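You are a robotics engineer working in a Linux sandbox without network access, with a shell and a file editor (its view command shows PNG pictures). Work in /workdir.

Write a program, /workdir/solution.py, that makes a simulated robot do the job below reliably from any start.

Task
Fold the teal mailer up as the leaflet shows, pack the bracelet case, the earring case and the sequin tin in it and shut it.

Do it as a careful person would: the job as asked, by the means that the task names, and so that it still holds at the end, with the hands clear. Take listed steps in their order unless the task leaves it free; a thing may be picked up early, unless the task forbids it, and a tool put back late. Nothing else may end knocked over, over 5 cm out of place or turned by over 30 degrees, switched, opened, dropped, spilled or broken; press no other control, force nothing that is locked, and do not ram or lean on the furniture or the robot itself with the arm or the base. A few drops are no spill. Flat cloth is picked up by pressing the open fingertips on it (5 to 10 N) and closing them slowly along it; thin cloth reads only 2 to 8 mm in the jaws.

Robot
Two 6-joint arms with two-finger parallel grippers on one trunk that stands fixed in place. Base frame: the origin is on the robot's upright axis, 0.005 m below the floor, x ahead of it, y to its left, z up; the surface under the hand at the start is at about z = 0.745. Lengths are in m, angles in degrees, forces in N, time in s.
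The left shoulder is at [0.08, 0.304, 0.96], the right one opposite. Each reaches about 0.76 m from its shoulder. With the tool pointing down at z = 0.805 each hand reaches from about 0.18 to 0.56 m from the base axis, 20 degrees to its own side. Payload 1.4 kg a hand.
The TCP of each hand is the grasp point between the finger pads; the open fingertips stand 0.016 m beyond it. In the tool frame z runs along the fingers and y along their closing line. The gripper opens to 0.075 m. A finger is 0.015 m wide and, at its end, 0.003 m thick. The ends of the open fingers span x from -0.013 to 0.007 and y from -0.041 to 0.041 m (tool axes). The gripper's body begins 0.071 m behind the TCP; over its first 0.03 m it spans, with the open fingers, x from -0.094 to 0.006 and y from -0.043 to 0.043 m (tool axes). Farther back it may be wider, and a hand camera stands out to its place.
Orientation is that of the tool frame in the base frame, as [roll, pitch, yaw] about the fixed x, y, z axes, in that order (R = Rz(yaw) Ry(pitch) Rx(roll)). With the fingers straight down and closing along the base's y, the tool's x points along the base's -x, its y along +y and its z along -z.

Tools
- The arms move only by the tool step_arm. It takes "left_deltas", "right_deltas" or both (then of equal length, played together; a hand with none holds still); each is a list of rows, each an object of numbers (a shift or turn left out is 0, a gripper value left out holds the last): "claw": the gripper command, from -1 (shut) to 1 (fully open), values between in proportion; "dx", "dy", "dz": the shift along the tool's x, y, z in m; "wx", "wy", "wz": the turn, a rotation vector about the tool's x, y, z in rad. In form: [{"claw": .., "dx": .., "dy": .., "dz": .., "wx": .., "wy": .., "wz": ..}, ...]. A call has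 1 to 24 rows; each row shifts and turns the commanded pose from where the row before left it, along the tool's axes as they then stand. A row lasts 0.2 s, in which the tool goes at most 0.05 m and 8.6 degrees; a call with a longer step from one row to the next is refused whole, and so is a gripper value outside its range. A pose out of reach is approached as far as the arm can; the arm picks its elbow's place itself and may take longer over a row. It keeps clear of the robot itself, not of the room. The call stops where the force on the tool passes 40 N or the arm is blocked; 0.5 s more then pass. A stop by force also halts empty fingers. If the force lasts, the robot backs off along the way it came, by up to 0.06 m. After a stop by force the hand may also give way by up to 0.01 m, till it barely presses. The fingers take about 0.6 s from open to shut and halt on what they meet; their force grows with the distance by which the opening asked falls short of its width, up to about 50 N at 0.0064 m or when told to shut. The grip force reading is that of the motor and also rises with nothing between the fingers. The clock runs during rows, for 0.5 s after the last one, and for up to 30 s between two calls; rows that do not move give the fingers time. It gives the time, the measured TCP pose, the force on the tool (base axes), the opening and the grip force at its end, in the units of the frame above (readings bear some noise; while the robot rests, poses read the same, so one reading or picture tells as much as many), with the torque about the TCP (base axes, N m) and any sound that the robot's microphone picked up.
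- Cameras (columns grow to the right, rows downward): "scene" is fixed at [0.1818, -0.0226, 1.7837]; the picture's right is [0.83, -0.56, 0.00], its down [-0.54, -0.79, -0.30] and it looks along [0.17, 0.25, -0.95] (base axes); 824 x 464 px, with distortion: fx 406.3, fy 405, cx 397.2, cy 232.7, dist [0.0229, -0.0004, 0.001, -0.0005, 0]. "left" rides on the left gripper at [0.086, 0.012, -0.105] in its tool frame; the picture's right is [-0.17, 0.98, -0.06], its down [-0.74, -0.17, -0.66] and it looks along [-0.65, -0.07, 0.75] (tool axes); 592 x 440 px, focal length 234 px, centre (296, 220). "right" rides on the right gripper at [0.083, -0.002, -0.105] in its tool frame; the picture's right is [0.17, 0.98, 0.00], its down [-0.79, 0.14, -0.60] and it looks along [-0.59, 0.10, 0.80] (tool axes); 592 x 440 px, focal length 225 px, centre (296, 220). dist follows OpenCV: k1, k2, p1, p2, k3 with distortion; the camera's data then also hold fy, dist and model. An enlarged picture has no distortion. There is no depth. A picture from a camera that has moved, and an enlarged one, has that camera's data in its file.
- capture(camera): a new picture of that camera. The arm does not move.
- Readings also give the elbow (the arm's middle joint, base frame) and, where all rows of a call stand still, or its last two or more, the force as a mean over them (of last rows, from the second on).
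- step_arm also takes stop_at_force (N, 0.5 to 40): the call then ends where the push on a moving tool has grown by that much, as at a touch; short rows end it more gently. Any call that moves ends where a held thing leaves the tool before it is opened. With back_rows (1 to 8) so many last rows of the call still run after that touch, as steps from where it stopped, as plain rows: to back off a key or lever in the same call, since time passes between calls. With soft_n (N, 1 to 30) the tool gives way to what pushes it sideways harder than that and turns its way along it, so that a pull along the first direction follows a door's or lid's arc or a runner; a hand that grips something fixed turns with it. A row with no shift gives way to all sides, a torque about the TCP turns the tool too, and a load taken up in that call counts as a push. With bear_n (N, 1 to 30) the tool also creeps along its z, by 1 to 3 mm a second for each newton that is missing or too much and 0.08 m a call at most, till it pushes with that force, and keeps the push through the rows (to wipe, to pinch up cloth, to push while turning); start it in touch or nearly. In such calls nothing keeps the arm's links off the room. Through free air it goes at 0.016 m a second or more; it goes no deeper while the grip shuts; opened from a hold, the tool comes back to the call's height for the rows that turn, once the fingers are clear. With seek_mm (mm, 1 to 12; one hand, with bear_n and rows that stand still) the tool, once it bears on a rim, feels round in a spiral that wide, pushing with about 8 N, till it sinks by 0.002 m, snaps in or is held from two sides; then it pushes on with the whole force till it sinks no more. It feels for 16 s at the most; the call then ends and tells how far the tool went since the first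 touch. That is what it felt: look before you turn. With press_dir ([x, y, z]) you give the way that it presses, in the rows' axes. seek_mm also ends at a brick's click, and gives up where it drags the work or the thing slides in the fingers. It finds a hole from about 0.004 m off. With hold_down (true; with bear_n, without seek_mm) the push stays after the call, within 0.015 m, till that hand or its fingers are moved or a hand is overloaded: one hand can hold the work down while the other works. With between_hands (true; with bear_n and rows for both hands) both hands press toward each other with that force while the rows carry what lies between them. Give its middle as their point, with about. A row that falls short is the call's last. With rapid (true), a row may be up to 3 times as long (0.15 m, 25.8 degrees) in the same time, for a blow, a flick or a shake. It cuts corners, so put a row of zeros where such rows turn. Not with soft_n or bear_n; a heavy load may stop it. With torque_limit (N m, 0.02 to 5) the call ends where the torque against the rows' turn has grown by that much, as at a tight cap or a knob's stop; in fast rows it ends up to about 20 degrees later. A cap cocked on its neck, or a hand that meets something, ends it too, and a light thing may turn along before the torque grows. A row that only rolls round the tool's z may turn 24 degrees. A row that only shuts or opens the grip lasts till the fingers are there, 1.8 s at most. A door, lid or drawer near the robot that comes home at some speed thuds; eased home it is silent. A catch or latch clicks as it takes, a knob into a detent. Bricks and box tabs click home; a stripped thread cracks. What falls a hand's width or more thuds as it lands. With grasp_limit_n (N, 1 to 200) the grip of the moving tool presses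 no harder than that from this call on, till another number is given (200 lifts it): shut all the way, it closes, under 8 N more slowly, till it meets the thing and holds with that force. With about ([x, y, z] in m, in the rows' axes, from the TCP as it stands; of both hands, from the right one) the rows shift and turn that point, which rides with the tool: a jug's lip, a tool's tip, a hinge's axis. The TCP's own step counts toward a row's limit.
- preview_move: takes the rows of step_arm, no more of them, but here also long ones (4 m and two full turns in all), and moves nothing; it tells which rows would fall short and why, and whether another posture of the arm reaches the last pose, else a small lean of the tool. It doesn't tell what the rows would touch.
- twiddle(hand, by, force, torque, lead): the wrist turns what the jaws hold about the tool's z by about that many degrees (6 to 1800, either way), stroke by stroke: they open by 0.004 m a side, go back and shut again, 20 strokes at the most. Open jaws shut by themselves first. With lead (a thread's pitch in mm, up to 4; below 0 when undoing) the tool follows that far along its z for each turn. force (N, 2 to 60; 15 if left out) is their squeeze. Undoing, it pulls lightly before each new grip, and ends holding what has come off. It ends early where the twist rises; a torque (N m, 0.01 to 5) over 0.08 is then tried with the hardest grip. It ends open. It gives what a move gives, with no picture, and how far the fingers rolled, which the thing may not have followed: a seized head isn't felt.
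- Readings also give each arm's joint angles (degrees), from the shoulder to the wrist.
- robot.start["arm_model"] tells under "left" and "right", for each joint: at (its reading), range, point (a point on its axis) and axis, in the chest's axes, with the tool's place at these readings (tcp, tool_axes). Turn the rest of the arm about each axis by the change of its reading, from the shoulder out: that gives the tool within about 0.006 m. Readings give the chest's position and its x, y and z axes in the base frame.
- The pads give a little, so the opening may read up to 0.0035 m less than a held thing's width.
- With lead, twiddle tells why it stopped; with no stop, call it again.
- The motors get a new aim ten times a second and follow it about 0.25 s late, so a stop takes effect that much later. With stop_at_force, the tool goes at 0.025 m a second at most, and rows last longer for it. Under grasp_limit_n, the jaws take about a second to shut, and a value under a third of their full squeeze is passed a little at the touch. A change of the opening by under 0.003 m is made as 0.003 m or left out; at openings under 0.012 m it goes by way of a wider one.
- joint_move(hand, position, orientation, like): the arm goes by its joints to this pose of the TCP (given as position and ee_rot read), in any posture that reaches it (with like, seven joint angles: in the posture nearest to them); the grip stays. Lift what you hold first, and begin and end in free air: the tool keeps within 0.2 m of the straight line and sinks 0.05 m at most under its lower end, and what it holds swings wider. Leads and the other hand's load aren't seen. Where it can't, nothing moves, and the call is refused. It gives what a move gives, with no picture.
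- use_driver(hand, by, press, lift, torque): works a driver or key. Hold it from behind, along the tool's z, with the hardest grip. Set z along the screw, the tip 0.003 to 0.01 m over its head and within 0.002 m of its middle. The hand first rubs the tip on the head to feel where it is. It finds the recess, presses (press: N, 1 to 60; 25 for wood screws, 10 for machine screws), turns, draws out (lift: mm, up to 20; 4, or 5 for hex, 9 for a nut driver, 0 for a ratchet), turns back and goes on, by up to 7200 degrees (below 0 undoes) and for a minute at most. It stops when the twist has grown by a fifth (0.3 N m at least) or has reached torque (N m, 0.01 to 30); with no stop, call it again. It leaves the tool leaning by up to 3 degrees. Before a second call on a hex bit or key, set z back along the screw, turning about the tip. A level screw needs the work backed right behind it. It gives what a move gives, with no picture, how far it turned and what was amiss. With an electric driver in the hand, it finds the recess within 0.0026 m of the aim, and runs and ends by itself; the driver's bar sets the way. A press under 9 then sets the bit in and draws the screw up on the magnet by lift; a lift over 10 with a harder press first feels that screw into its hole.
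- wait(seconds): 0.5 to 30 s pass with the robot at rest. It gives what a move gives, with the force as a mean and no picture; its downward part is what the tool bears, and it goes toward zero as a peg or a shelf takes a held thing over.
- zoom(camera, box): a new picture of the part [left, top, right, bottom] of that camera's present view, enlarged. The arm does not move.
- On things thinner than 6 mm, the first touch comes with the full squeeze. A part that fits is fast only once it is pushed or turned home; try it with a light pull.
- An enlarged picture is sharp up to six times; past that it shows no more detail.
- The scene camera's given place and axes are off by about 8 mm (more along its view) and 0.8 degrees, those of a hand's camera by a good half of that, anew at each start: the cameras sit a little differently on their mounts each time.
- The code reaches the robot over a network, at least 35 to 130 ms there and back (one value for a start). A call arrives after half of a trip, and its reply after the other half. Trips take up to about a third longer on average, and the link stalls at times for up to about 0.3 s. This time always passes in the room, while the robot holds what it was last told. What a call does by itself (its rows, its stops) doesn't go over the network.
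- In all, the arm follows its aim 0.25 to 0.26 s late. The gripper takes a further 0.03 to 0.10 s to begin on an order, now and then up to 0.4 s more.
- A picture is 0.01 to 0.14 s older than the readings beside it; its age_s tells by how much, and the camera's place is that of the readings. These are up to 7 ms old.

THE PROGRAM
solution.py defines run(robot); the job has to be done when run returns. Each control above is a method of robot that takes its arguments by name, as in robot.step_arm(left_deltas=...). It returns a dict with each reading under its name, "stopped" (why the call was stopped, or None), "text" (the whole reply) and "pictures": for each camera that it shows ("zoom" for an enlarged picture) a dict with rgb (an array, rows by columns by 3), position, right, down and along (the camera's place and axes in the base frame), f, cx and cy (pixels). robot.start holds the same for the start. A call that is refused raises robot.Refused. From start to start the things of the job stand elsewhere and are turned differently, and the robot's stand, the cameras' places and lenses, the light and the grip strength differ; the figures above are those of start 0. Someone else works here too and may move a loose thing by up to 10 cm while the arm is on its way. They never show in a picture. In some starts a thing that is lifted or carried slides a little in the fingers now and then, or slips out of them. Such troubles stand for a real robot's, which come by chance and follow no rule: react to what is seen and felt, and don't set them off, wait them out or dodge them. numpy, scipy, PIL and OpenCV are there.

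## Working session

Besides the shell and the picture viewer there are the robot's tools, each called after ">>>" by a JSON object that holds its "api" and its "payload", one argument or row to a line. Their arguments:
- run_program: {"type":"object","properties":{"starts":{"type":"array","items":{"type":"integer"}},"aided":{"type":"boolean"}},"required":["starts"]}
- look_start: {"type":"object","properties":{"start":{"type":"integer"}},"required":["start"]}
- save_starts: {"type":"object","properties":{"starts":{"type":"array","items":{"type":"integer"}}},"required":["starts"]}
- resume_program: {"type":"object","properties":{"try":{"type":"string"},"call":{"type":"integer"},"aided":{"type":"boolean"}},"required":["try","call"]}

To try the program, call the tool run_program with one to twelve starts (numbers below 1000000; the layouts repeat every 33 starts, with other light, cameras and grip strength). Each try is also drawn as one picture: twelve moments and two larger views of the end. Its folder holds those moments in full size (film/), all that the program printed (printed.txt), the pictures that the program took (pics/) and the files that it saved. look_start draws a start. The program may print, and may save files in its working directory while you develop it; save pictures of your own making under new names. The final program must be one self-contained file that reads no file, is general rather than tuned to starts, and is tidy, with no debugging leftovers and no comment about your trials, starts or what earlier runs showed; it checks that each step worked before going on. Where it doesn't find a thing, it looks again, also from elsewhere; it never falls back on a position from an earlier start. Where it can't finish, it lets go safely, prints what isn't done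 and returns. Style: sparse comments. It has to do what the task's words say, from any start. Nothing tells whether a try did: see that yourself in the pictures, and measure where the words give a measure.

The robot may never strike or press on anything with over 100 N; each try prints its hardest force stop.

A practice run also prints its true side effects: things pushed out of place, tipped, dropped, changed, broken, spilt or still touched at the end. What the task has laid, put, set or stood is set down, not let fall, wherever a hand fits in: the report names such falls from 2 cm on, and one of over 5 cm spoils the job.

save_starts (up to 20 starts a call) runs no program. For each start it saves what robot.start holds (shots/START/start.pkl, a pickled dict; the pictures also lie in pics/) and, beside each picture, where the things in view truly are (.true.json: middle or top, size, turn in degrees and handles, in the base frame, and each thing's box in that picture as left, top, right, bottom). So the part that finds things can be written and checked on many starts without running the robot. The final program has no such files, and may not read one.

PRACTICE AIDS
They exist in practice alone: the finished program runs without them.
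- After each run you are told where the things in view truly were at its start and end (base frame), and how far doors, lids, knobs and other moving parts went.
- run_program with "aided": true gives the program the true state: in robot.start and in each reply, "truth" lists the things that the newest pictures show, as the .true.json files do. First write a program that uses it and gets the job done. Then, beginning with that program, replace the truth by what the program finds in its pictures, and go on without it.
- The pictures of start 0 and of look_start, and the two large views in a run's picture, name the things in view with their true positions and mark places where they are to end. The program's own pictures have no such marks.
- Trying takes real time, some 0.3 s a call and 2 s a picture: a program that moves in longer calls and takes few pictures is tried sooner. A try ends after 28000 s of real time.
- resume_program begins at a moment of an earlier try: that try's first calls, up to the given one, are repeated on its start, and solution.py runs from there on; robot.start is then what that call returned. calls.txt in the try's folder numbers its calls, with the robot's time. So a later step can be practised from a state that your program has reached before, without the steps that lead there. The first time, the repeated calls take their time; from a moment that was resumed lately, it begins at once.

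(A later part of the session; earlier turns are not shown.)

```bash
cd /workdir && sed -n 1,480p src/e_job.py
```

```text
# --------------------------------------------------------------------- job

SIDEWAYS = (380, 180, 5)
# Views of the blank for calibration: roll, lean ahead and aside, distance ahead, height.
OUTLOOKS = [(-80, -10, 0, 0, 100), (-30, -30, 20, 40, 130), (0, 0, 0, -20, 85), (30, -25, -20, 80, 120),
            (80, -15, 0, 0, 100)]
# Poses and openings in which a hand holds the left outer wall down.
HOLDS = [(frame(attitude(180, -28), (-135, -14, 2)), 70), (frame(attitude(0, -5, -3), (-148, 26, 2)), 50),
         (frame(attitude(180, -25), (-146, 31, 2)), 38)]
FRONT_HOLDS = [(-52, 180, -18), (-52, 180, -30)]
SIDE_TILTS = 10, 20, 32
# Each thing's place in the mailer, and the hand's camera side, tilt to the front and range of leans there.
SLOTS = {
    "bracelet case": (0, 30, 0, 20, (8, 24)),
    "earring case": (31, -20, 270, 0, (12, 22)),
    "sequin tin": (-32, -20, 270, 0, (12, 22)),
}
LOCKED = dict(front=89.5, back=89.5, front_ear=89.6, back_ear=89.6, outer=89.7, top=77, inner=102.3)
SPARE = 22
TUCK_LINE = -51
SWUNG, TUCKED = 116, 120
# From here the lid's front edge stands out against the table.
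BEHIND_LID = frame(attitude(0, 35), (30, 120, 105))


class Job(Planner):
    def __init__(self, robot):
        super().__init__(robot)
        self.surveyed, self.latched, self.seated, self.packed = False, set(), set(), set()
        self.packer = self.stance = self.board_home = None
        self.closed = False

    def survey(self):
        """Find the blank, then use its known outline to learn how the arms and cameras truly stand."""
        views = [self.scene_view(doubt=(10, 0.8))]
        try:
            self.box = self.find_blank(views[0])
        finally:
            self.map_room(views)
        shots = []
        for arm in (self.left, self.right):
            self.park(self.other(arm))
            aim = carry(self.box, [40 + 40 * arm.sign, 0, 0])
            for roll, ahead, aside, distance, height in OUTLOOKS:
                points = [(distance - short, 0, height + 12 * len(self.failed)) for short in range(0, 500, 20)]
                poses = frame(turn(Z, arm.bearing(aim)), aim) @ frame(attitude(180 + roll, ahead, aside), points)
                self.travel(arm, poses[np.argmax(np.minimum(arm.ease(poses), 3))], OPEN)
                shots.append((arm, arm.q, self.hand_view(arm, (10, 3))))
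            views.append(self.scene_view(doubt=(10, 0.8)))
        self.park(self.right)
        views.append(self.scene_view(doubt=(10, 0.8)))
        if np.any(apart(self.box, self.find_blank(views[-1])) > [10, 3]):
            raise Trouble("the mailer has moved")
        self.calibrate(shots)
        close = self.scene_view(carry(self.box, SKIN), (10, 0.8))
        fit = Fit([close], self.box, self.angles, FLAT)
        change = self.box @ invert(fit.box) @ fit.cameras[0] @ invert(close.pose)
        self.scene_error = change @ self.scene_error
        for view in views:
            view.pose = change @ view.pose
        self.map_room(views)
        self.board_home, self.surveyed = self.board, True

    def find_blank(self, view):
        rough = find_mailer(view, self.box, self.angles, range(-180, 180, 4))
        if rough is None:
            raise Trouble("the mailer is not in sight")
        return Fit([view], rough, self.angles, FLAT).box

    def map_room(self, views):
        self.things = {}
        self.note_board(views)
        self.room = Room(views, self.hand_view(self.left), self.box, self.board, self.things)
        self.right_limit = min([-300] + [pose[1, 3] - 130 for pose in self.things.values()])

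    def note_board(self, views):
        seen = [self.things[name] for name in THINGS.keys() - self.packed if self.note_thing(name, views)]
        points = [pose[:3, 3] for pose in seen + [self.board] * self.surveyed]
        board = find_board(views[-1], points, self.box[2, 3] + 4)
        self.board = board @ level(0, 0, 180 * (board[1, 1] < 0))
        if self.surveyed:
            self.room.set_out(self.board, self.things)

    def sight(self, shots, tilts=(0,)):
        """Each hand camera's pose in the blank's axes, from those of its views that show the blank well."""
        def fit_from(tilt):
            view.pose = arm.tip(q) @ arm.eye @ nudge([0, 0, 0, *tilt, 0])
            return Fit([view], self.box, self.angles, 1.5 * FLAT)

        sightings = []
        for arm, q, view in shots:
            fit = max(map(fit_from, product(tilts, tilts)), key=lambda fit: fit.score)
            if fit.matched > 60 and fit.share > 0.75:
                sightings.append((arm, q, invert(fit.box) @ fit.cameras[0]))
        if min(sum(arm is seer for seer, _, _ in sightings) for arm in self.arms.values()) < 3:
            raise Trouble("the hand cameras do not see the mailer well enough")
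        return sightings

    def calibrate(self, shots):
        """Fit each joint's offset, each hand camera's seat and the blank's pose to the hands' views."""
        box, eyes = self.box, {arm: arm.eye for arm in self.arms.values()}
        doubt = np.r_[25, 25, 12, 3, ([0.85] * 4 + [2.3] * 2 + [3] * 3 + [0.3] * 3) * 2]

        def misfit(state, sightings):
            self.box = box @ level(*state[:2], state[3], state[2])
            for (arm, eye), own in zip(eyes.items(), state[4:].reshape(2, 12)):
                arm.offset, arm.eye = own[:6].copy(), eye @ nudge(own[6:])
            errors = [invert(arm.tip(q)) @ self.box @ camera @ invert(arm.eye) for arm, q, camera in sightings]
            return np.concatenate([np.r_[error[:3, 3] / 0.7, np.degrees(rotvec(error[:3, :3])) / 0.2]
                                   for error in errors] + [state / doubt])

        for tilts in ((0, -4, 4), (0,), (0,)):
            errors = partial(misfit, sightings=self.sight(shots, tilts))
            errors(least_squares(errors, 0 * doubt, x_scale=doubt, loss="soft_l1").x)

    def note_thing(self, name, views, support=BOARD):
        """Take the best patch on the table for the thing, favouring one near where it was last seen."""
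        def doubt(error, pose):
            return error + length(pose[:2, 3] - self.things.get(name, pose)[:2, 3]) / 100

        height = self.box[2, 3] - HALF_CARD + support
        found = [(error, pose) for view in views for error, pose in find_thing(view, name, height)
                 if error < 4.5 and (not self.room or self.room.depth(pose[:3, 3]) > -15)]
        if found:
            self.things[name] = min(found, key=lambda patch: doubt(*patch))[1]
        return bool(found)

    def room_to_board(self, shift=0.0):
        """How far the blank would be from the board's own place, after moving so far away from it."""
        card = carry(self.box, EDGE) + shift * self.board_home[:3, 1]
        return clearance(cKDTree(carry(self.board_home, BOARD_SKIN)), card).min()

    def board_shift(self):
        return carry(invert(self.board_home), self.board[:3, 3])[1]

    def free_blank(self):
        """Draw the blank clear of the board. A board that lies on it comes along, and is pushed back."""
        if self.room_to_board() < 8:
            shift = next(shift for shift in range(0, 600, 5) if self.room_to_board(shift) > 25)
            boxes = frame(origin=np.outer(np.linspace(0, shift, 4), self.board_home[:3, 1])) @ self.box
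            min(self.grips(), key=lambda grip: self.strain(grip[1], boxes).max())[0](boxes)
        else:
            self.push_board_back()
        self.stand_clear()
        self.note_board([self.scene_view()])

    def push_board_back(self):
        def keys(camera, lean):
            return [invert(self.box) @ board @ frame(attitude(camera, 0, lean), (0, BOARD_HALF[1] + off, height))
                    for board, off, height in ((self.board, 30, 70), (self.board, 30, -1), (self.board_home, 10, -1))]

        def plan(camera, lean, hold, _):
            return {self.right: keys(camera, lean), self.left: [hold, moved(hold, z=60)]}

        variants = [(abs(lean) / 5, "right", camera, lean, *hold)
                    for camera, lean, hold in product((90, -90), (0, -10, 10), HOLDS)]
        camera, lean, hold, gap = self.station(plan, variants, place_of(self.box), moves=0)
        above, begin, end = self.box @ keys(camera, lean)
        self.approach((self.right, invert(self.box) @ above, OPEN), (self.left, moved(hold, z=60), gap))
        self.press_on(self.left, hold, 22)
        self.steer(Path(self.right).line(moved(begin, z=12), 12))
        self.steer(Path(self.right).line(begin, 3).stay(2, force=-Z).line(end, 5), tries=3)
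        self.play(Path(self.right).unload().shift(*(10 * self.board_home[:3, 1]), rows=2).shift(z=70))
        self.lift_off(self.left, 50)
        self.look(self.left)

    def lift_flap(self, side, flap, places, roll, home=None):
        """Start a flat flap: press down inside its hinge and outside its edge, squeeze, and roll inward."""
        _, hinge, outward, outline = PANELS.get(flap) or PANELS["right " + flap]
        self.side = side
        before = self.angle(flap)
        width = (max(np.array(outline) @ outward[:2]) - hinge) * cos(before)
        wide = min(width + 14, OPEN)

        def pose(camera, along, height, lean, gap=width + 6):
            point = (hinge - 7) * outward + along * np.cross(Z, outward) + height * Z
            return straddle(point, attitude(heading(outward) + camera, *(-lean * outward[:2])), gap, outward)

        def plan(arm, camera, along, roll):
            return {arm: [pose(camera, along, *key) for key in ((2, -4), (45, -4), (2, roll))]}

        variants = [(short / 2, side, arm, camera, along, roll - short)
                    for arm, camera, along, short in product(self.arms.values(), (90, -90), places, (0, 7, 14))]
        arm, camera, along, roll = self.station(plan, variants, home or place_of(self.box))
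        pose = partial(pose, camera, along)
        self.approach((arm, pose(45, -4, wide), wide))
        with suppress(Slipped):
            lean = self.catch_edge(arm, partial(pose, gap=wide), width, outward)
            path = self.path(arm).line(pose(2, lean + 4), rows=8).line(pose(2, max(8, lean + 5)), rows=2)
            for lean in np.linspace(8, roll, 7)[1:]:
                path.line(pose(2, lean), 30)
            path.stay(2).line(pose(2, roll - 18), rows=3)
            self.play(path.line(pose(2, roll - 18, OPEN), rows=2, gap=OPEN, force=-8 * Z))
        self.play(self.path(arm).line(pose(10, 0, OPEN), rows=5, gap=OPEN, relax=True).shift(z=55), grasp_limit_n=200)
        self.expect(12, **{flap: max(before, 15)})
        self.look(arm)

    def catch_edge(self, arm, pose, width, outward):
        """Squeeze at one lean after another till a fingertip catches the edge. If they stray, set them down anew."""
        def stray():
            return (arm.tip() - arm.tip(arm.goal))[:3, 3] @ self.axes[:3, :3] @ outward

        wide, landed, shift = arm.gap, np.inf, 0
        for lean in np.arange(-4, 6, 1.2):
            if abs(stray() - landed) > 5 or stray() + shift < -5:
                shift = np.clip(1 - landed, 0, 6)
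                axes = self.axes @ frame(origin=shift * outward)
                self.steer(Path(arm, axes).line(pose(12, lean), 10, rows=3, relax=True), within=1.5, tries=3)
                self.play(Path(arm, axes).line(pose(2, lean), 3).stay().stay(4, force=-25 * Z))
                landed = stray()
            self.play(Path(arm, axes).line(pose(2, lean)).jaws(width - 2).stay(), grasp_limit_n=13)
            self.report_grip(arm, lean, width)
            if self.opening(arm) > width + 1.5:
                return lean
            self.play(Path(arm).jaws(wide))
        raise Trouble("the fingers do not catch the flap")

    def on_wall(self, wall, u, angle, lean, tilt, reach):
        """A pose with the shut fingertips on the outside of the front or back wall."""
        way = PANELS[wall][2][1]
        outside = np.interp(angle, [100, 150], [4, 1.5]) + max(0, 10 * sin(67 - angle))
        point = self.spot(wall, u, way * (61.5 + np.interp(angle, [84, 110], [reach, 50])), outside, **{wall: angle})
        return frame(turn(X, -way * lean) @ attitude(0, tilt), point)

    def crease(self, arm, wall, pose, goal=156):
        """Press a wall far down over the floor, and let it rise slowly so that it stays upright."""
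        way = PANELS[wall][2][1]
        for count in range(14):
            _, v, z = carry(invert(self.box), arm.tip()[:3, 3])
            angle, force = heading([way * v - 61.5, z]), 14 + min(0.6 * count, 4)
            if count and angle > goal - 2:
                break
            self.play(self.path(arm).line(pose(np.clip(angle + 3, 143, goal)), rows=5,
                                          force=-force * (0.15 * way * Y + Z)))
        path = self.path(arm).line(pose(148), rows=5, force=(0, -way, -3))
        for angle in (135, 120, 108, 98, 90, 83, 76, 68):
            path.line(pose(angle), rows=3, relax=True)
        self.play(path.shift(0, 40 * way, 40))
        self.expect(8, **{wall: 88})
        self.expect(15, **{f"{side} {wall} ear": -25 for side in SIGN})

    def raise_back(self):
        """Swing the lid up by its tuck flap, so that the back wall stays half raised, then push the wall over."""
        def under_tuck(angle, radius=212):
            return frame(turn(X, -40) @ attitude(0, 15), turn(X, angle) @ [30, radius, 0] + 61.5 * Y)

        def pose(angle):
            return self.on_wall("back", 30, angle, np.interp(angle, [88, 140], [40, 28]), 12, 62)

        def behind(angle):
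            _, v, z = (turn(X, min(angle, 80) - 88) - np.eye(3)) @ [0, 48, 150]
            return moved(pose(84), 0, v + max(-52 - z, 0), max(z, -52))

        def plan(arm):
            keys = [under_tuck(9, 262), under_tuck(1), under_tuck(60), under_tuck(SWUNG)] * flat
            return {arm: [*keys, behind(50), pose(84), pose(156)], self.other(arm): [hold, moved(hold, z=70)]}

        flat, hold = int(self.angle("back") < 40), frame(turn(X, 48) @ attitude(0), (30, -40, 2))
        arm, = self.station(plan, [(0, side, arm) for side, arm in self.arms.items()], SIDEWAYS)
        holder = self.other(arm)
        start = heading(self.spot("lid", 0, 243.9)[1:] - [61.5, 0]) + 1
        first = under_tuck(max(start - 10, 9), 262) if flat else moved(behind(self.angle("back")), 0, 40, 25)
        self.approach((arm, first, NARROW), (holder, moved(hold, z=70), 8))
        self.press_on(holder, hold, 14)
        if flat:
            self.steer(self.path(arm).line(under_tuck(max(start - 3, 1), 255), 10), within=1, tries=3)
            off_table = np.clip(2 * (arm.tip() - arm.tip(arm.goal))[2, 3], 0, 6)
            self.steer(self.path(arm).line(moved(under_tuck(max(start - 3, 1), 252), z=off_table), rows=2, relax=True)
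                       .shift(y=-30, step=5))
            for angle in start + (SWUNG - start) * np.linspace(0, 1, 15)[1:] ** 1.5:
                self.follow(arm, [under_tuck(angle, np.interp(angle, [10, 60], [222, 212]))], step=12)
            path = self.path(arm)
            for angle in np.linspace(SWUNG, 42, 20):
                path.line(under_tuck(angle), relax=True)
            self.play(path)
            self.expect(10, back=52)
            self.look(arm)
        if self.angle("back") >= 40:
            self.steer(self.path(arm).line(behind(self.angle("back"))))
            self.follow(arm, map(behind, np.arange(self.angle("back"), 80, 10)[1:]))
            self.follow(arm, map(pose, np.linspace(84, 137, 7)), step=8)
            self.crease(arm, "back", pose)
            self.expect(10, lid=-8)
        self.lift_off(holder)
        self.look(holder, unsure=["back", "lid"])

    def raise_front(self):
        def on_wall(lean, tilt, angle):
            return self.on_wall("front", -22, angle, max(lean, np.interp(angle, [80, 140], [38, 30])), tilt, 53)

        def plan(arm, pose, hold, _):
            return {arm: [moved(pose(30), 0, -25, 40), moved(pose(30), y=-15), pose(90), pose(156)],
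                    self.other(arm): [hold, moved(hold, z=60)]}

        stances = [(0, 30, 5), (3, 44, 5), (3, 30, 18), (6, 44, 18)]
        arm, pose, hold, gap = self.station(plan, [
            (cost, side, arm, partial(on_wall, *stance), *hold)
            for side, arm, (cost, *stance), hold in product(SIGN, self.arms.values(), stances, HOLDS[1:])])
        holder = self.other(arm)
        self.approach((arm, moved(pose(self.angle("front")), 0, -25, 40), NARROW), (holder, moved(hold, z=60), gap))
        self.press_on(holder, hold, 22)
        begin = self.angle("front")
        self.steer(self.path(arm).line(moved(pose(begin), y=-15), 10), within=1, tries=3)
        self.follow(arm, map(pose, np.linspace(begin + 3, 137, int((137 - begin) / 9))))
        self.crease(arm, "front", pose)
        self.lift_off(holder, 50)
        self.look(arm, holder, unsure=["front"])

    def fold_ear(self, side, end):
        """Turn an ear in, with the other hand holding the far outer wall down."""
        arm = self.arms[side]
        holder = self.other(arm)

        def entry(pose, skew):
            begin = self.angle(end + "_ear")
            return moved(pose(begin), 33, 28, 65) if end == "back" else pose(begin, None, 60, skew)

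        def plan(hold, _, pose, skew):
            keys = [pose(angle) for angle in np.linspace(self.angle(end + "_ear") + skew, 160, 6)]
            keys += [self.off_back_ear()] * (end == "back")
            return {arm: [entry(pose, skew), *keys], holder: [hold, moved(hold, z=60)]}

        variants = [(0, side, *hold, self.on_back_ear, 0) for hold in HOLDS[:2]]
        if end == "front":
            variants = [((skew + lean - 15) / 16, side, *hold, partial(self.on_front_ear, lean), skew)
                        for hold, lean, skew in product(HOLDS[:2], (15, 30), (0, 14, 28, 40))]
        hold, gap, pose, skew = self.station(plan, variants)
        self.approach((arm, entry(pose, skew), NARROW if end == "back" else 45), (holder, moved(hold, z=60), gap))
        self.press_on(holder, hold, 22)
        self.push_back_ear(arm) if end == "back" else self.turn_front_ear(arm, pose, skew)
        self.expect(12, **{end + "_ear": 84})
        self.lift_off(holder, 50)
        self.look(arm, holder, unsure=[end + "_ear"])

    def on_back_ear(self, angle):
        marks = [0, 30, 66, 84, 100, 118, 160]
        stance = [np.interp(angle, marks, values) for values in (
            [-90, -92, -100, -78, -42, -18, -5], [40, 41, 36, 26, 25, 25, 25], [-8, -16, -38, -40, -34, -26, -24])]
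        wall = np.interp(angle, [0, 40], [self.angle("back"), 83])
        return frame(attitude(*stance), self.spot("back_ear", 140.3, 75.5, 6, back_ear=angle, back=wall))

    def off_back_ear(self):
        return moved(self.on_back_ear(65), 30, -20, 80)

    def push_back_ear(self, arm):
        pose, begin = self.on_back_ear, self.angle("back_ear")
        self.steer(self.path(arm).line(moved(pose(begin), 8, 28, 3), 12))
        self.follow(arm, map(pose, [*np.linspace(begin + 5, 158, int((158 - begin) / 15)), 158]), limit=23)
        path = self.path(arm)
        for angle in (140, 125, 110, 98, 88, 78, 65):
            path.line(pose(angle), rows=2, relax=True)
        self.play(path.line(self.off_back_ear()))

    def on_front_ear(self, lean, angle, wall=84, above=0, skew=0):
        wall = wall or self.angle("front")
        return frame(turn(X, 90 - wall) @ turn(Z, angle + skew) @ attitude(180, -lean),
                     self.spot("front_ear", 133.3, -96.5 - above, front_ear=angle, front=wall))

    def turn_front_ear(self, arm, pose, skew):
        begin = self.angle("front_ear")
        self.steer(self.path(arm).line(pose(begin, None, 35, skew)))
        self.steer(self.path(arm).line(pose(begin, None, 0, skew), 10))
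        self.clamp(self.path(arm).stay(gap=16).line(pose(begin + skew, None), rows=4, gap=0), 15)
        for angles in np.split(np.linspace(begin + skew, 160, 19)[1:], 3):
            path = self.path(arm)
            for angle in angles:
                path.line(pose(angle))
            self.steer(path, tries=1)
        path = self.path(arm)
        for angle in np.linspace(160, 90, 14):
            path.line(pose(angle, 85), relax=True)
        self.play(path.stay(3, gap=30))
        self.play(self.path(arm).line(pose(90, 85, 55)), grasp_limit_n=200)

    def on_inner(self, outer, inner, slope, reach, outside=0):
        """The pose in which the jaws hold the inner wall by its faces."""
        return frame(turn(Y, 90 - slope) @ self.stance,
                     self.spot("inner", 168 + reach, -14, outside, outer=outer, top=0, inner=inner))

    def astride(self, outer, bend, lean):
        """The pose and opening with one finger on the outer wall and one on the inner wall."""
        top = np.interp(bend, [80, 150, 165, 180], [45, 85, 85, 62])
        point = self.spot("inner", 212, -18, 1.5, outer=90, top=top, inner=bend - top)
        gap = (100.5 - point[0]) / cos(lean)
        pose = straddle(point, turn(Y, lean) @ self.stance, gap, X)
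        return about(98.2 * X, turn(Y, 90 - outer)) @ pose, gap

    def fold_side(self, side):
        """Raise a side wall and roll its inner wall over the ears till the tabs click into the floor."""
        arm, self.side = self.arms[side], side
        holder = self.other(arm)
        if self.angle("outer") >= 25 and self.bend >= 50 and not self.latched and len(self.failed) % 3 == 2:
            self.brace_back(arm, holder)
        else:
            self.prepare_side(arm, holder)
        self.clicked, upright = False, self.angle("outer") > 80
        try:
            self.lock_side(arm, holder)
        finally:
            if self.clicked or upright:
                self.latched.add(side)
        self.look(arm, unsure=["outer"])
        if self.locked(side):
            self.fix(**LOCKED)

    def prepare_side(self, arm, holder):
        """Hold the mailer by its front wall, and crease the side wall where it is not creased yet."""
        def plan(way, tilt):
            self.stance = attitude(270, 0, -tilt)
            grip = self.on_inner(0, 20, 50, 46)
            return {arm: [self.on_ear(80), backed(grip, 60), grip, self.on_inner(97, 7, 104, 46), self.on_top(10, 106),
                          *self.lock_keys()],
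                    holder: self.front_keys(*way)}

        way, tilt = self.station(plan, [(abs(tilt - 20) / 12, arm.name, way, tilt)
                                        for way, tilt in product(FRONT_HOLDS, SIDE_TILTS)])
        self.stance = attitude(270, 0, -tilt)
        flat = self.angle("outer") < 25
        first = backed(self.on_ear(self.angle("back")) if flat else self.astride(45, 95, 7)[0], 60)
        self.approach((arm, first, 24), (holder, self.over_front(*way), 32))
        self.take_front(holder, *way)
        self.play(self.path(holder).stay(3, force=-16 * Z))
        if flat:
            self.square_back(arm, self.on_ear)
            self.play(self.path(arm).unload().jaws(20).back(50), grasp_limit_n=200)
            self.raise_side(arm)
            self.crease_top(arm)
        elif self.bend < 50:
            self.travel(arm, placed(self.axes, self.on_top(self.angle("outer"), self.bend - 5, 100)), 28)
            self.crease_top(arm)

    def brace_back(self, arm, holder):
        """Hold the mailer by the far back ear, so that the back wall stays upright."""
        def on_far_ear(tilt, wall):
            point = self.spot("back_ear", 138, 98, back=wall, back_ear=self.angles[holder.name + " back ear"])
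            return frame(attitude(270, 0, -tilt), point * [-1, 1, 1])

        def plan(tilt, hold):
            self.stance = attitude(270, 0, -tilt)
            return {arm: self.lock_keys(), holder: [hold(90), backed(hold(80), 60)]}

        tilt, hold = self.station(plan, [(abs(tilt - 20) / 12, arm.name, tilt, partial(on_far_ear, far_tilt))
                                         for tilt, far_tilt in product(SIDE_TILTS, (20, 32, 42))])
        self.stance = attitude(270, 0, -tilt)
        self.approach((arm, backed(self.astride(45, 95, 7)[0], 60), 24),
                      (holder, backed(hold(self.angle("back")), 60), 24))
        self.square_back(holder, hold)
        self.play(self.path(holder).stay(3, force=-11 * Z))

    @property
    def bend(self):
        return self.angle("top") + self.angle("inner")

    def on_ear(self, wall):
        return frame(self.stance, self.spot("back_ear", 138, 98, back=wall))

    def square_back(self, arm, pose):
        """Pull the back wall upright by an ear, since its ears have to fit under the side walls' tops."""
        self.steer(self.path(arm).line(pose(self.angle("back")), 10))
        self.clamp(self.path(arm), 20)
        self.steer(self.path(arm).line(pose(93), rows=6, force=(0, -2, -6)).stay(2))
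        self.expect(5, back=86)

    def on_top(self, outer, top, reach=0):
        return frame(turn(Y, 90 - outer - top) @ self.stance, self.spot("top", 159 + reach, -14, outer=outer, top=top))

    def raise_side(self, arm):
        begin = self.angle("outer")
        reach, least = np.interp(self.bend, [12, 28], [54, 42]), np.clip(begin + self.bend, 50, 104)
        slack = (62 - reach) * sin(max(50 - self.bend, 0))
        around = self.on_inner(begin, self.bend, least, reach, slack / 2 - 2)
        held = self.on_inner(begin + 8, least - begin - 8, least, reach)
        self.travel(arm, placed(self.axes, backed(around, 50)), 24)
        self.steer(self.path(arm).line(backed(around, 28), 12), within=1.5, tries=3)
        self.steer(self.path(arm).line(around, 7))
        self.clamp(self.path(arm).stay(gap=slack + 2).line(held, rows=5, gap=0), 20)
        for outer in np.linspace(begin + 18, 97, 8):
            slope = max(np.interp(outer, [8, 40, 97], [50, 75, 104]), least)
```

```bash
cd /workdir && sed -n 480,943p src/e_job.py
```

```text
            slope = max(np.interp(outer, [8, 40, 97], [50, 75, 104]), least)
            self.follow(arm, [self.on_inner(outer, slope - outer, slope, reach)])
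        path = self.path(arm)
        for outer in (85, 70, 55, 45):
            path.line(self.on_inner(outer, 15, outer + 15, reach), relax=True)
        self.play(path.stay(2, gap=28), grasp_limit_n=200)
        self.expect(10, outer=43, inner=15)
        self.look(arm)

    def crease_top(self, arm):
        """Clamp the inner wall together with the narrow top, so that only the top's outer crease can bend."""
        begin = self.angle("outer"), self.bend - 5
        self.steer(self.path(arm).line(self.on_top(*begin, 13), 8), within=2)
        self.steer(self.path(arm).line(self.on_top(*begin), 4), within=1, tries=3)
        self.clamp(self.path(arm), 200)
        self.follow(arm, [self.on_top(*angles) for angles in np.linspace(begin, (10, 106), 7)[1:]])
        path = self.path(arm)
        for angles in np.linspace((10, 106), (50, 55), 5)[1:]:
            path.line(self.on_top(*angles), rows=2, relax=True)
        self.play(path.stay(2, gap=24).line(self.on_top(50, 55, 90)).shift(40))
        self.expect(10, outer=45, top=55, inner=10)

    def on_side(self, lean, height):
        return frame(turn(Y, -lean) @ self.stance, (95.5, -18, height))

    def lock_keys(self):
        return [self.astride(45, 95, 7)[0], self.astride(90, 150, -6)[0], self.on_side(14, 47)]

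    def lock_side(self, arm, holder):
        pose, gap = self.astride(self.angle("outer") - 6, 95, 7)
        self.travel(arm, placed(self.axes, backed(pose, 75)), gap + 6)
        self.look(arm)
        begin = self.angle("outer")
        pose, gap = self.astride(begin - 6, 95, 7)
        self.steer(self.path(arm).line(backed(pose, 55)).line(backed(pose, 25), 12))
        self.play(self.path(arm).line(pose, 7))
        for outer in np.linspace(begin + 8, 90, 4):
            pose, gap = self.astride(outer, 90, np.interp(outer, [begin, 90], [9, 18]))
            self.follow(arm, [pose], gap=gap)
        path = self.path(arm)
        for bend in (105, 120, 135, 150, 160, 170, 180):
            pose, gap = self.astride(90, bend, np.interp(bend, [90, 150, 180], [18, -6, 0]))
            path.line(pose, rows=2, gap=gap - 2, force=-3 * sin(bend) * Z)
        self.play(path.stay(3, gap=0), grasp_limit_n=35)
        self.expect(12, outer=90, top=76, inner=103)
        if not self.clicked:
            self.play(self.path(arm).stay(2, gap=15, relax=True).line(self.on_side(0, 50), rows=4).stay(2))
            self.play(self.path(arm).jaws(0))
        self.rock_side(arm, (6, 12))
        path = self.path(holder).unload().stay(3, gap=max(holder.gap, 35))
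        self.play(path.shift(x=-60, z=105 - path.pose[2, 3]))
        self.park(holder)
        self.rock_side(arm, (18, 24, 30, 36))
        # Jaws that squeeze without leaning would lever the tabs out again, so they open first.
        self.play(self.path(arm).stay(2, force=-5 * Z).stay(gap=13).stay(gap=18).stay(gap=26).stay(3, gap=48))
        path = self.path(arm).unload(2)
        self.play(path.shift(z=95 - path.pose[2, 3], step=14), grasp_limit_n=200)
        self.doubt[:3] = 12, 12, 5
        self.expect(1, **LOCKED)

    def rock_side(self, arm, leans):
        """Lean inward with the doubled wall in the jaws, which draws the tabs down into their slots."""
        for lean in leans:
            if not self.clicked:
                self.play(self.path(arm).line(self.on_side(lean, 47), rows=4, force=-12 * Z).stay(2))

    def seat_side(self, side):
        """Press on a locked wall's top, so that its tabs go all the way home."""
        def pose(camera, tilt, height):
            return frame(turn(X, tilt) @ attitude(camera), (90.5 + 2 * cos(camera), -8, height))

        def plan(arm, *stance):
            return {arm: [pose(*stance, 64), pose(*stance, 120)]}

        arm, *stance = self.station(plan, [(0, side, *way) for way in product(self.arms.values(), (0, 180), (10, 20))])
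        self.approach((arm, pose(*stance, 110), NARROW))
        self.steer(self.path(arm).line(pose(*stance, 78), 10))
        self.press_on(arm, pose(*stance, 64), 19)
        missed = apart(arm.tip(), arm.tip(arm.goal))[0] > 12
        self.lift_off(arm, 45)
        self.fix(**LOCKED | dict(top=87, inner=92.5))
        self.look(arm)
        if not missed:
            self.seated.add(side)

    def locked(self, side):
        return side in self.latched and self.angles[side + " outer"] > 80

    def seek(self, name):
        """Look for a thing from above, and then with the hands' cameras from several places."""
        self.stand_clear()
        whole = self.scene_view()
        self.note_board([whole])
        near = self.things.get(name, self.board)[:3, 3]
        if self.note_thing(name, [self.scene_view(near + 170 * COMPASS)]) or self.note_thing(name, [whole]):
            return
        for x, y in sorted(product((330, 470), range(-300, 401, 175)), key=lambda place: length(place - near[:2])):
            arm = self.left if y > 0 else self.right
            point = np.array([x, y, self.box[2, 3] + 200])
            self.park(self.other(arm))
            with suppress(Trouble):
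                self.travel(arm, frame(turn(Z, arm.bearing(point)) @ attitude(180, -15), point))
                if self.note_thing(name, [self.hand_view(arm)]):
                    return
        raise Trouble(f"the {name} is not in sight")

    def place_in_mailer(self, name):
        return carry(invert(self.axes), self.things[name][:3, 3])[:2]

    def lies_inside(self, name):
        return np.all(np.abs(self.place_in_mailer(name)) < [90, 60])

    def grasp(self, arm, name):
        """The best way to grip a thing where it lies: its cost, the pose in the thing's axes, and the lean."""
        _, width, period, _ = THINGS[name]
        span = SLOTS[name][-1]
        yaws, leans = (values.ravel() for values in np.meshgrid(range(0, 360, period), range(-40, 41, 4)))
        grips = frame(turn(Z, yaws) @ turn(Y, leans) @ attitude(0), np.outer(2.5 + 7 * np.abs(sin(leans)), Z))
        poses = self.things[name] @ grips
        near = [carry(pose, rim(other)) for other, pose in self.things.items() if other != name]
        tall = self.room.fixed[self.room.fixed[:, 2] > self.box[2, 3] + 15]
        obstacles = cKDTree(np.vstack([*near, tall, carry(self.box, skin(self.angles))]))
        room = clearance(obstacles, arm.balls(arm.inverse(poses), width + SPARE), RADII).min(-1)
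        cost = (lack(arm.ease(poses), 3) + lack(arm.ease(moved(poses, z=70)), 3) / 20 + lack(room, 8) / 2
                + (leans - np.clip(leans, *span)) ** 2 / 20 + np.abs(leans - 15) / 50)
        # Each new attempt favours another side.
        best = np.argmin(cost + bool(self.failed) * cos(heading(poses[:, :2, 0].T) - 140 * len(self.failed)))
        return cost[best], grips[best], leans[best]

    def slot(self, name, lean):
        """The hand's pose when a thing, gripped at that lean, touches the mailer's floor."""
        long, width, *_ = THINGS[name]
        u, v, camera, tilt, span = SLOTS[name]
        slant = abs(lean - np.clip(lean, *span))
        height = 4.5 + width / 2 * sin(tilt) + min(long / 2 * sin(slant), 8)
        return frame(turn(X, tilt) @ turn(Z, camera) @ attitude(0, np.clip(lean, *span)), (u, v, height))

    def pack(self, name):
        """Put a thing in its place. The hand that packs the first thing packs them all."""
        def plan(arm):
            slot = self.slot(name, self.grasp(arm, name)[2])
            return {arm: [slot, moved(slot, z=60)]}

        def cost(arm):
            return sum(self.grasp(arm, thing)[0] for thing in self.things) if not self.packed else 0

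        self.seek(name)
        if not self.lies_inside(name):
            arms = [self.packer] if self.packer and self.packed else self.arms.values()
            least = min(map(cost, arms))
            self.packer, = self.station(plan, [(cost(arm) - least, arm.name, arm) for arm in arms])
            self.bring(self.packer, name)
            self.look(self.packer)
            self.stand_clear(self.packer)
        area = np.vstack([pose[:3, 3] + 170 * COMPASS for pose in (self.box, self.things[name])])
        if self.note_thing(name, [self.scene_view(area)], 2 * HALF_CARD):
            if not self.lies_inside(name):
                raise Trouble(f"the {name} is not in the mailer")
            if self.place_in_mailer(name)[1] - THINGS[name][1] / 2 < TUCK_LINE and len(self.failed) < 4:
                self.move_back(self.packer, name)
        self.packed.add(name)
        del self.things[name]
        self.room.set_out(self.board, self.things)

    def move_back(self, arm, name):
        """Take a thing out of the way of the tuck flap."""
        slot = self.slot(name, 15)
        here = moved(slot, *self.place_in_mailer(name) - slot[:2, 3])
        self.approach((arm, moved(here, z=85), THINGS[name][1] + 10))
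        self.steer(self.path(arm).line(moved(here, z=25), 10), within=1.5)
        self.play(self.path(arm).line(here, 4).jaws(0).stay(2), grasp_limit_n=12)
        self.check_grip(arm, name)
        self.lay(arm, name, *placed(self.axes, np.array([here, slot])))

    def bring(self, arm, name):
        pose, lean = self.pick_up(arm, name)
        off_grip = frame(origin=carry(invert(pose), arm.tip()[:3, 3]) * [1, 0, 1])
        slot, pose = self.slot(name, lean) @ off_grip, pose @ off_grip
        try:
            self.play(Path(arm).line(moved(pose, z=70), 12))
            self.travel(arm, placed(self.axes, moved(slot, y=-6, z=85)), bulk=25)
            self.confirm(arm)
            self.check_grip(arm, name)
            self.set_down(arm, name, placed(self.axes, moved(slot, y=-6)), placed(self.axes, slot))
        except Trouble:
            if arm.gap == 0:
                self.check_grip(arm, name)
                self.play(Path(arm).shift(z=max(0, pose[2, 3] + 85 - arm.tip()[2, 3])))
                self.travel(arm, moved(pose, z=70), bulk=25)
                self.set_down(arm, name, pose, pose)
            raise

    def pick_up(self, arm, name):
        """Grip a thing, feeling with the fingertips whether it lies on the board or on the table."""
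        self.park(self.other(arm))
        self.travel(arm, moved(self.things[name] @ self.grasp(arm, name)[1], z=70), THINGS[name][1] + SPARE)
        if not self.note_thing(name, [self.hand_view(arm)]):
            raise Trouble(f"the {name} is not in sight")
        _, grip, lean = self.grasp(arm, name)
        pose = self.things[name] @ grip
        self.travel(arm, moved(pose, z=60))
        self.steer(Path(arm).line(moved(pose, z=25), 12), within=1.5, tries=3)
        view = self.hand_view(arm)

        def over_thing(support):
            if not self.note_thing(name, [view], support) or length((self.things[name] - pose)[:2, 3]) > 15:
                raise Trouble(f"the {name} has moved")
            return frame(pose[:3, :3], carry(self.things[name], grip[:3, 3]))

        pose = over_thing(BOARD)
        self.play(Path(arm).line(moved(pose, z=20)).line(moved(pose, z=-BOARD - 3), 4).stay(3, force=-3 * Z))
        above = (arm.tip() - pose)[2, 3]
        if above > 7:
            raise Trouble(f"the fingers do not get round the {name}")
        pose = over_thing(np.clip(BOARD + above + 2.5, -2, BOARD + 4))
        self.steer(Path(arm).line(pose, rows=3, force=0 * Z), within=2)
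        self.play(Path(arm).jaws(0).stay(2), grasp_limit_n=12)
        self.check_grip(arm, name)
        return pose, lean

    def check_grip(self, arm, name):
        if abs(self.opening(arm) - THINGS[name][1]) > 6:
            raise Trouble(f"the {name} is not in the jaws")

    def set_down(self, arm, name, landing, end):
        self.steer(Path(arm).line(moved(landing, z=70)), within=1.5)
        self.steer(Path(arm).line(moved(landing, z=20), 10), within=1.5)
        self.lay(arm, name, landing, end)

    def lay(self, arm, name, landing, end):
        """Come in just above the ground, so as to push aside what is in the way rather than land on it."""
        self.play(Path(arm).line(moved(landing, z=6), 4).line(moved(end, z=5), 3).line(end, 3).stay(2))
        self.play(Path(arm).jaws(THINGS[name][1] + 8))
        self.play(Path(arm).back(14, step=5).shift(z=75, step=12), grasp_limit_n=200)

    def on_wing(self, angle):
        """The pose in which the jaws hold a wing by its faces; they close askew on a flat one."""
        tilt = self.angle("back") + self.angle("lid") - 90
        stance = turn(X, tilt) @ turn(Z, -max(angle, 24)) @ attitude(0, 50)
        return frame(stance, self.spot("wing", 123, 196, wing=angle))

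    def astride_wing(self, angle, outside=0):
        """The pose and opening with one finger on a wing and one behind the lid."""
        outside += np.interp(angle, [0, 90, 160], [9, 5.5, 2.7])
        lid = self.angle("lid") + np.interp(angle, [40, 65, 100], [0, 5, 2])
        gap = 40 * sin(angle) - outside * cos(angle) + HALF_CARD + np.interp(angle, [30, 80, 105, 135], [0, 12, 12, 0])
        gap = max(gap, NARROW)
        stance = turn(X, lid + np.interp(angle, [20, 70], [16, 3])) @ attitude(180, 42)
        return straddle(self.spot("wing", 127.3, 179.5, outside, wing=angle, lid=lid), stance, gap, Y), gap

    def fold_wing(self, side):
        """Turn a wing forward and pinch it onto the lid, while the other hand holds the front wall."""
        arm = self.arms[side]
        holder = self.other(arm)

        def plan(way):
            grips = [backed(self.on_wing(0), 50), self.on_wing(0), self.on_wing(80)]
            return {arm: grips + [self.beside_wing(40), *(self.astride_wing(angle)[0] for angle in (40, 110, 178))],
                    holder: self.front_keys(*way)}

        way, = self.station(plan, [(0, side, way) for way in FRONT_HOLDS])
        flat = self.angle("wing") < 30
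        first = backed(self.on_wing(self.angle("wing")), 50) if flat else self.beside_wing(self.angle("wing"))
        self.approach((arm, first, 40), (holder, self.over_front(*way), 32))
        self.take_front(holder, *way)
        self.play(self.path(holder).stay(3, force=-16 * Z))
        if flat:
            self.turn_wing(arm)
        self.pinch_wing(arm)
        self.leave_front(holder, *way)
        self.look(arm, unsure=["wing"])

    def turn_wing(self, arm):
        self.steer(self.path(arm).line(self.on_wing(self.angle("wing")), 10))
        self.clamp(self.path(arm).stay(gap=16).line(self.on_wing(24), rows=4, gap=0), 20)
        self.follow(arm, map(self.on_wing, (42, 60, 78)))
        path = self.path(arm).line(self.on_wing(60), rows=4, relax=True).line(self.on_wing(40), rows=4)
        self.play(path.jaws(24).back(50), grasp_limit_n=200)
        self.expect(10, wing=38)

    def beside_wing(self, angle):
        return moved(self.astride_wing(angle, 14)[0], x=30)

    def pinch_wing(self, arm):
        gap = self.astride_wing(self.angle("wing"), 14)[1]
        self.travel(arm, placed(self.axes, self.beside_wing(self.angle("wing"))), gap)
        self.look(arm)
        begin = self.angle("wing")
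        pose, gap = self.astride_wing(begin, 14)
        self.steer(self.path(arm).line(pose, 12, gap=gap))
        for angles in np.split(np.linspace(begin, 178, 13)[1:], 6):
            path = self.path(arm)
            for angle in angles:
                pose, gap = self.astride_wing(angle)
                path.line(pose, gap=gap, force=-1.5 * (sin(angle) * X + max(0, cos(angle)) * Y))
            self.steer(path, tries=1, grasp_limit_n=30)
        path = self.path(arm).jaws(0).stay(2)
        for angle in np.linspace(178, 70, 12)[1:]:
            pose, gap = self.astride_wing(angle)
            path.line(pose, rows=2, gap=max(path.gap, gap + np.interp(angle, [95, 125], [14, 0])), relax=True)
        self.play(path.shift(50))
        self.play(self.path(arm).shift(0, -60, 20), grasp_limit_n=200)
        self.expect(10, wing=92)

    def fold_tuck(self):
        """Tip the tuck flap forward in the throat of the open jaws. It stays springy, which holds the lid shut."""
        def throat(angle, above=0, ahead=0):
            begin, laid_back = min(self.angle("tuck"), 50), min(self.angle("lid") + 11, 0)
            lid = np.interp(angle, [begin, 70], [self.angle("lid"), laid_back - 10])
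            lean = laid_back + np.interp(angle, [begin, 60], [8, 21])
            point = self.spot("tuck", 45, 300, tuck=angle, lid=lid) - (2 + ahead) * Y
            return backed(straddle(point, turn(X, lean) @ attitude(0), OPEN, Y), above - 87)

        def plan(arm):
            over = throat(20, 38, 25)
            return {arm: [moved(over, x=150), over, throat(115), throat(50, 97)]}

        arm, = self.station(plan, [(0, side, arm) for side, arm in self.arms.items()])
        self.approach((arm, moved(throat(self.angle("tuck"), 38, 25), x=150), OPEN))
        begin = self.angle("tuck")
        self.steer(self.path(arm).line(throat(begin, 38, 25)).line(throat(begin, 10, 3), 10))
        path = self.path(arm)
        for angle in np.linspace(begin + 20, 118, 7):
            path.line(throat(angle), rows=4, force=turn(X, min(self.angle("lid") + 11, 0)) @ [0, 0.5, -4])
        for angle in np.linspace(118, 50, 8)[1:]:
            path.line(throat(angle), rows=2, relax=True)
        self.play(path.line(throat(50, 97)))
        self.expect(12, tuck=52)
        self.look(arm, unsure=["tuck"])

    def astride_tuck(self, lid, tuck=TUCKED, outside=0, behind=0):
        """The pose and opening with one finger on the tuck flap and one behind the lid."""
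        point = self.spot("tuck", 20, 289, 1.5 + outside, tuck=tuck, lid=lid)
        hinge = self.spot("lid", 20, 243.9, HALF_CARD, lid=lid) - point
        lean = turn(X, np.interp(lid + tuck, [85, 112, 125, 145, 168, 188], [18, 8, 8, 18, 18, 38]))
        _, jaws, up = lean.T
        normal = turn(X, self.angle("back") + lid) @ Z
        gap = behind + max(hinge @ jaws, hinge @ normal / (jaws @ normal) if hinge @ up > 0 else 0)
        return straddle(point, lean @ attitude(0), min(gap, OPEN), Y), min(gap, OPEN)

    def on_lid(self, lid, lean, gap):
        """The pose with the rear fingertip on the lid."""
        return straddle(self.spot("lid", 20, 200, HALF_CARD, lid=lid), turn(X, lean) @ attitude(0), gap, -Y)

    def shut(self):
        """Swing the lid down with the tuck flap pinched in, let the flap out behind the front wall, and press."""
        inside = self.angle("lid") > 60 and self.angle("tuck") > 80

        def entry():
            if inside:
                return moved(self.on_lid(self.angle("lid"), 0, 68), z=40), 68
            return self.astride_tuck(self.angle("lid"), self.angle("tuck"), 18, 14)

        def plan(arm):
            swing = [self.astride_tuck(lid)[0] for lid in (0, 40, 70)]
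            return {arm: [entry()[0], *swing, self.on_lid(90, 0, 68), BEHIND_LID]}

        arm, = self.station(plan, [(0, side, arm) for side, arm in self.arms.items()])
        self.approach((arm, *entry()))
        pose, gap = entry()
        self.steer(self.path(arm).line(pose, gap=gap), within=1.5)
        if not inside:
            self.tuck_in(arm)
        self.play(self.path(arm).line(self.on_lid(90, 0, 68), rows=8).stay(4, force=-9 * Z).stay(2))
        self.play(self.path(arm).unload().back(12, rows=8).shift(z=80))
        self.expect(10, lid=89, tuck=88)
        self.travel(arm, placed(self.axes, BEHIND_LID), NARROW)
        self.look(arm, unsure=["lid", "tuck"])
        self.closed = self.angle("lid") >= 87

    def tuck_in(self, arm):
        def go(lid, tuck=TUCKED, behind=0, tries=1):
            pose, gap = self.astride_tuck(lid, tuck, 0, behind)
            miss = self.steer(self.path(arm).line(pose, rows=3, gap=gap, force=-3 * Z), 2.5, tries, gain=0.5)
            if miss > 16 and lid < 32:
                raise Trouble("a finger is caught on the lid's crease")
            return gap

        begin = self.angle("lid"), self.angle("tuck")
        pinched = np.clip(50, begin[0], begin[0] + 10)
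        for angles in np.linspace(begin, (pinched, TUCKED), 5)[1:-1]:
            go(*angles, behind=14)
        go(pinched, behind=12, tries=3)
        for lid in np.linspace(pinched, 70, 8):
            gap = go(lid)
        path = self.path(arm)
        for lid, lean, gap in ((70, 30, gap), (70, 22, gap), (71, 14, gap + 4), (73, 7, gap + 10), (76, 0, 68)):
            path.line(self.on_lid(lid, lean, gap), rows=3, gap=gap)
        self.play(path)

    def steps(self):
        """Each step's name, its work, the test that it is done, and the hinges that it turns."""
        def folding(name, hinge, angle, work, *arguments):
            return name, partial(work, *arguments), lambda: self.angles[hinge] >= angle, [hinge]

        yield "find the mailer", self.survey, lambda: self.surveyed, []
        yield "free the blank", self.free_blank, lambda: self.room_to_board() >= 8 and self.board_shift() < 20, []
        yield ("start the front wall", partial(self.lift_flap, "right", "front", (-35, 35), 52),
               lambda: self.towable, ["front"])
        for side in SIGN:
            yield folding(f"start the {side} wall", side + " inner", 14, self.lift_flap, side, "inner", (0,), 52)
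        yield folding("start the tuck flap", "tuck", 14, self.lift_flap, "right", "tuck", (-25, 25), 38, SIDEWAYS)
        yield folding("raise the back wall", "back", 80, self.raise_back)
        yield folding("raise the front wall", "front", 80, self.raise_front)
        for side, end in product(("right", "left"), ("back", "front")):
            yield folding(f"turn the {side} {end} ear in", f"{side} {end} ear", 70, self.fold_ear, side, end)
        for side in ("right", "left"):
            yield f"lock the {side} wall", partial(self.fold_side, side), partial(self.locked, side), [side + " outer"]
        for side in ("right", "left"):
            yield (f"press the {side} wall home", partial(self.seat_side, side),
                   lambda side=side: side in self.seated, [])
        for name in THINGS:
            yield f"pack the {name}", partial(self.pack, name), lambda name=name: name in self.packed, []
        for side in ("right", "left"):
            yield folding(f"fold the {side} wing", side + " wing", 84, self.fold_wing, side)
        yield folding("fold the tuck flap", "tuck", 42, self.fold_tuck)
        yield "shut the lid", self.shut, lambda: self.closed, ["lid", "tuck"]

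    def let_go(self):
        """Open the jaws a little, draw the hands back and park them."""
        for arm in self.arms.values():
            with suppress(Trouble):
                gap = np.clip(self.opening(arm) + 12, arm.gap, OPEN)
                self.play(Path(arm).unload().jaws(gap), grasp_limit_n=200)
                if length((arm.tip() - self.rest(arm))[:3, 3]) > 50:
                    self.play(Path(arm).back(25, step=8).shift(z=50))
        for arm in self.arms.values():
            with suppress(Trouble):
                self.park(arm)

    def recover(self, hinges):
        self.let_go()
        if self.surveyed:
            self.doubt = np.maximum(self.doubt, 2.5 * self.drift)
            with suppress(Trouble):
                self.look(unsure=hinges, around=130)
            with suppress(Trouble):
                if hinges:
                    self.inspect([*dict.fromkeys(hinges + ["front"] * (not self.latched))])
            if self.things:
                self.note_board([self.scene_view()])

    def attempt(self, name, work, done, hinges):
        self.failed = []
        while len(self.failed) < 8 and not done():
            try:
                work()
            except (Trouble, ValueError) as trouble:
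                print(f"While trying to {name}: {trouble}.")
                self.recover(hinges)
            self.failed.append(self.chosen)
        return done()


def run(robot):
    job = Job(robot)
    steps = list(job.steps())
    try:
        while steps and job.attempt(*steps[0]):
            steps.pop(0)
    finally:
        job.let_go()
        left = ", ".join(name for name, *_ in steps)
        print(f"Not done: {left}." if steps else "The mailer is packed and shut.")
```

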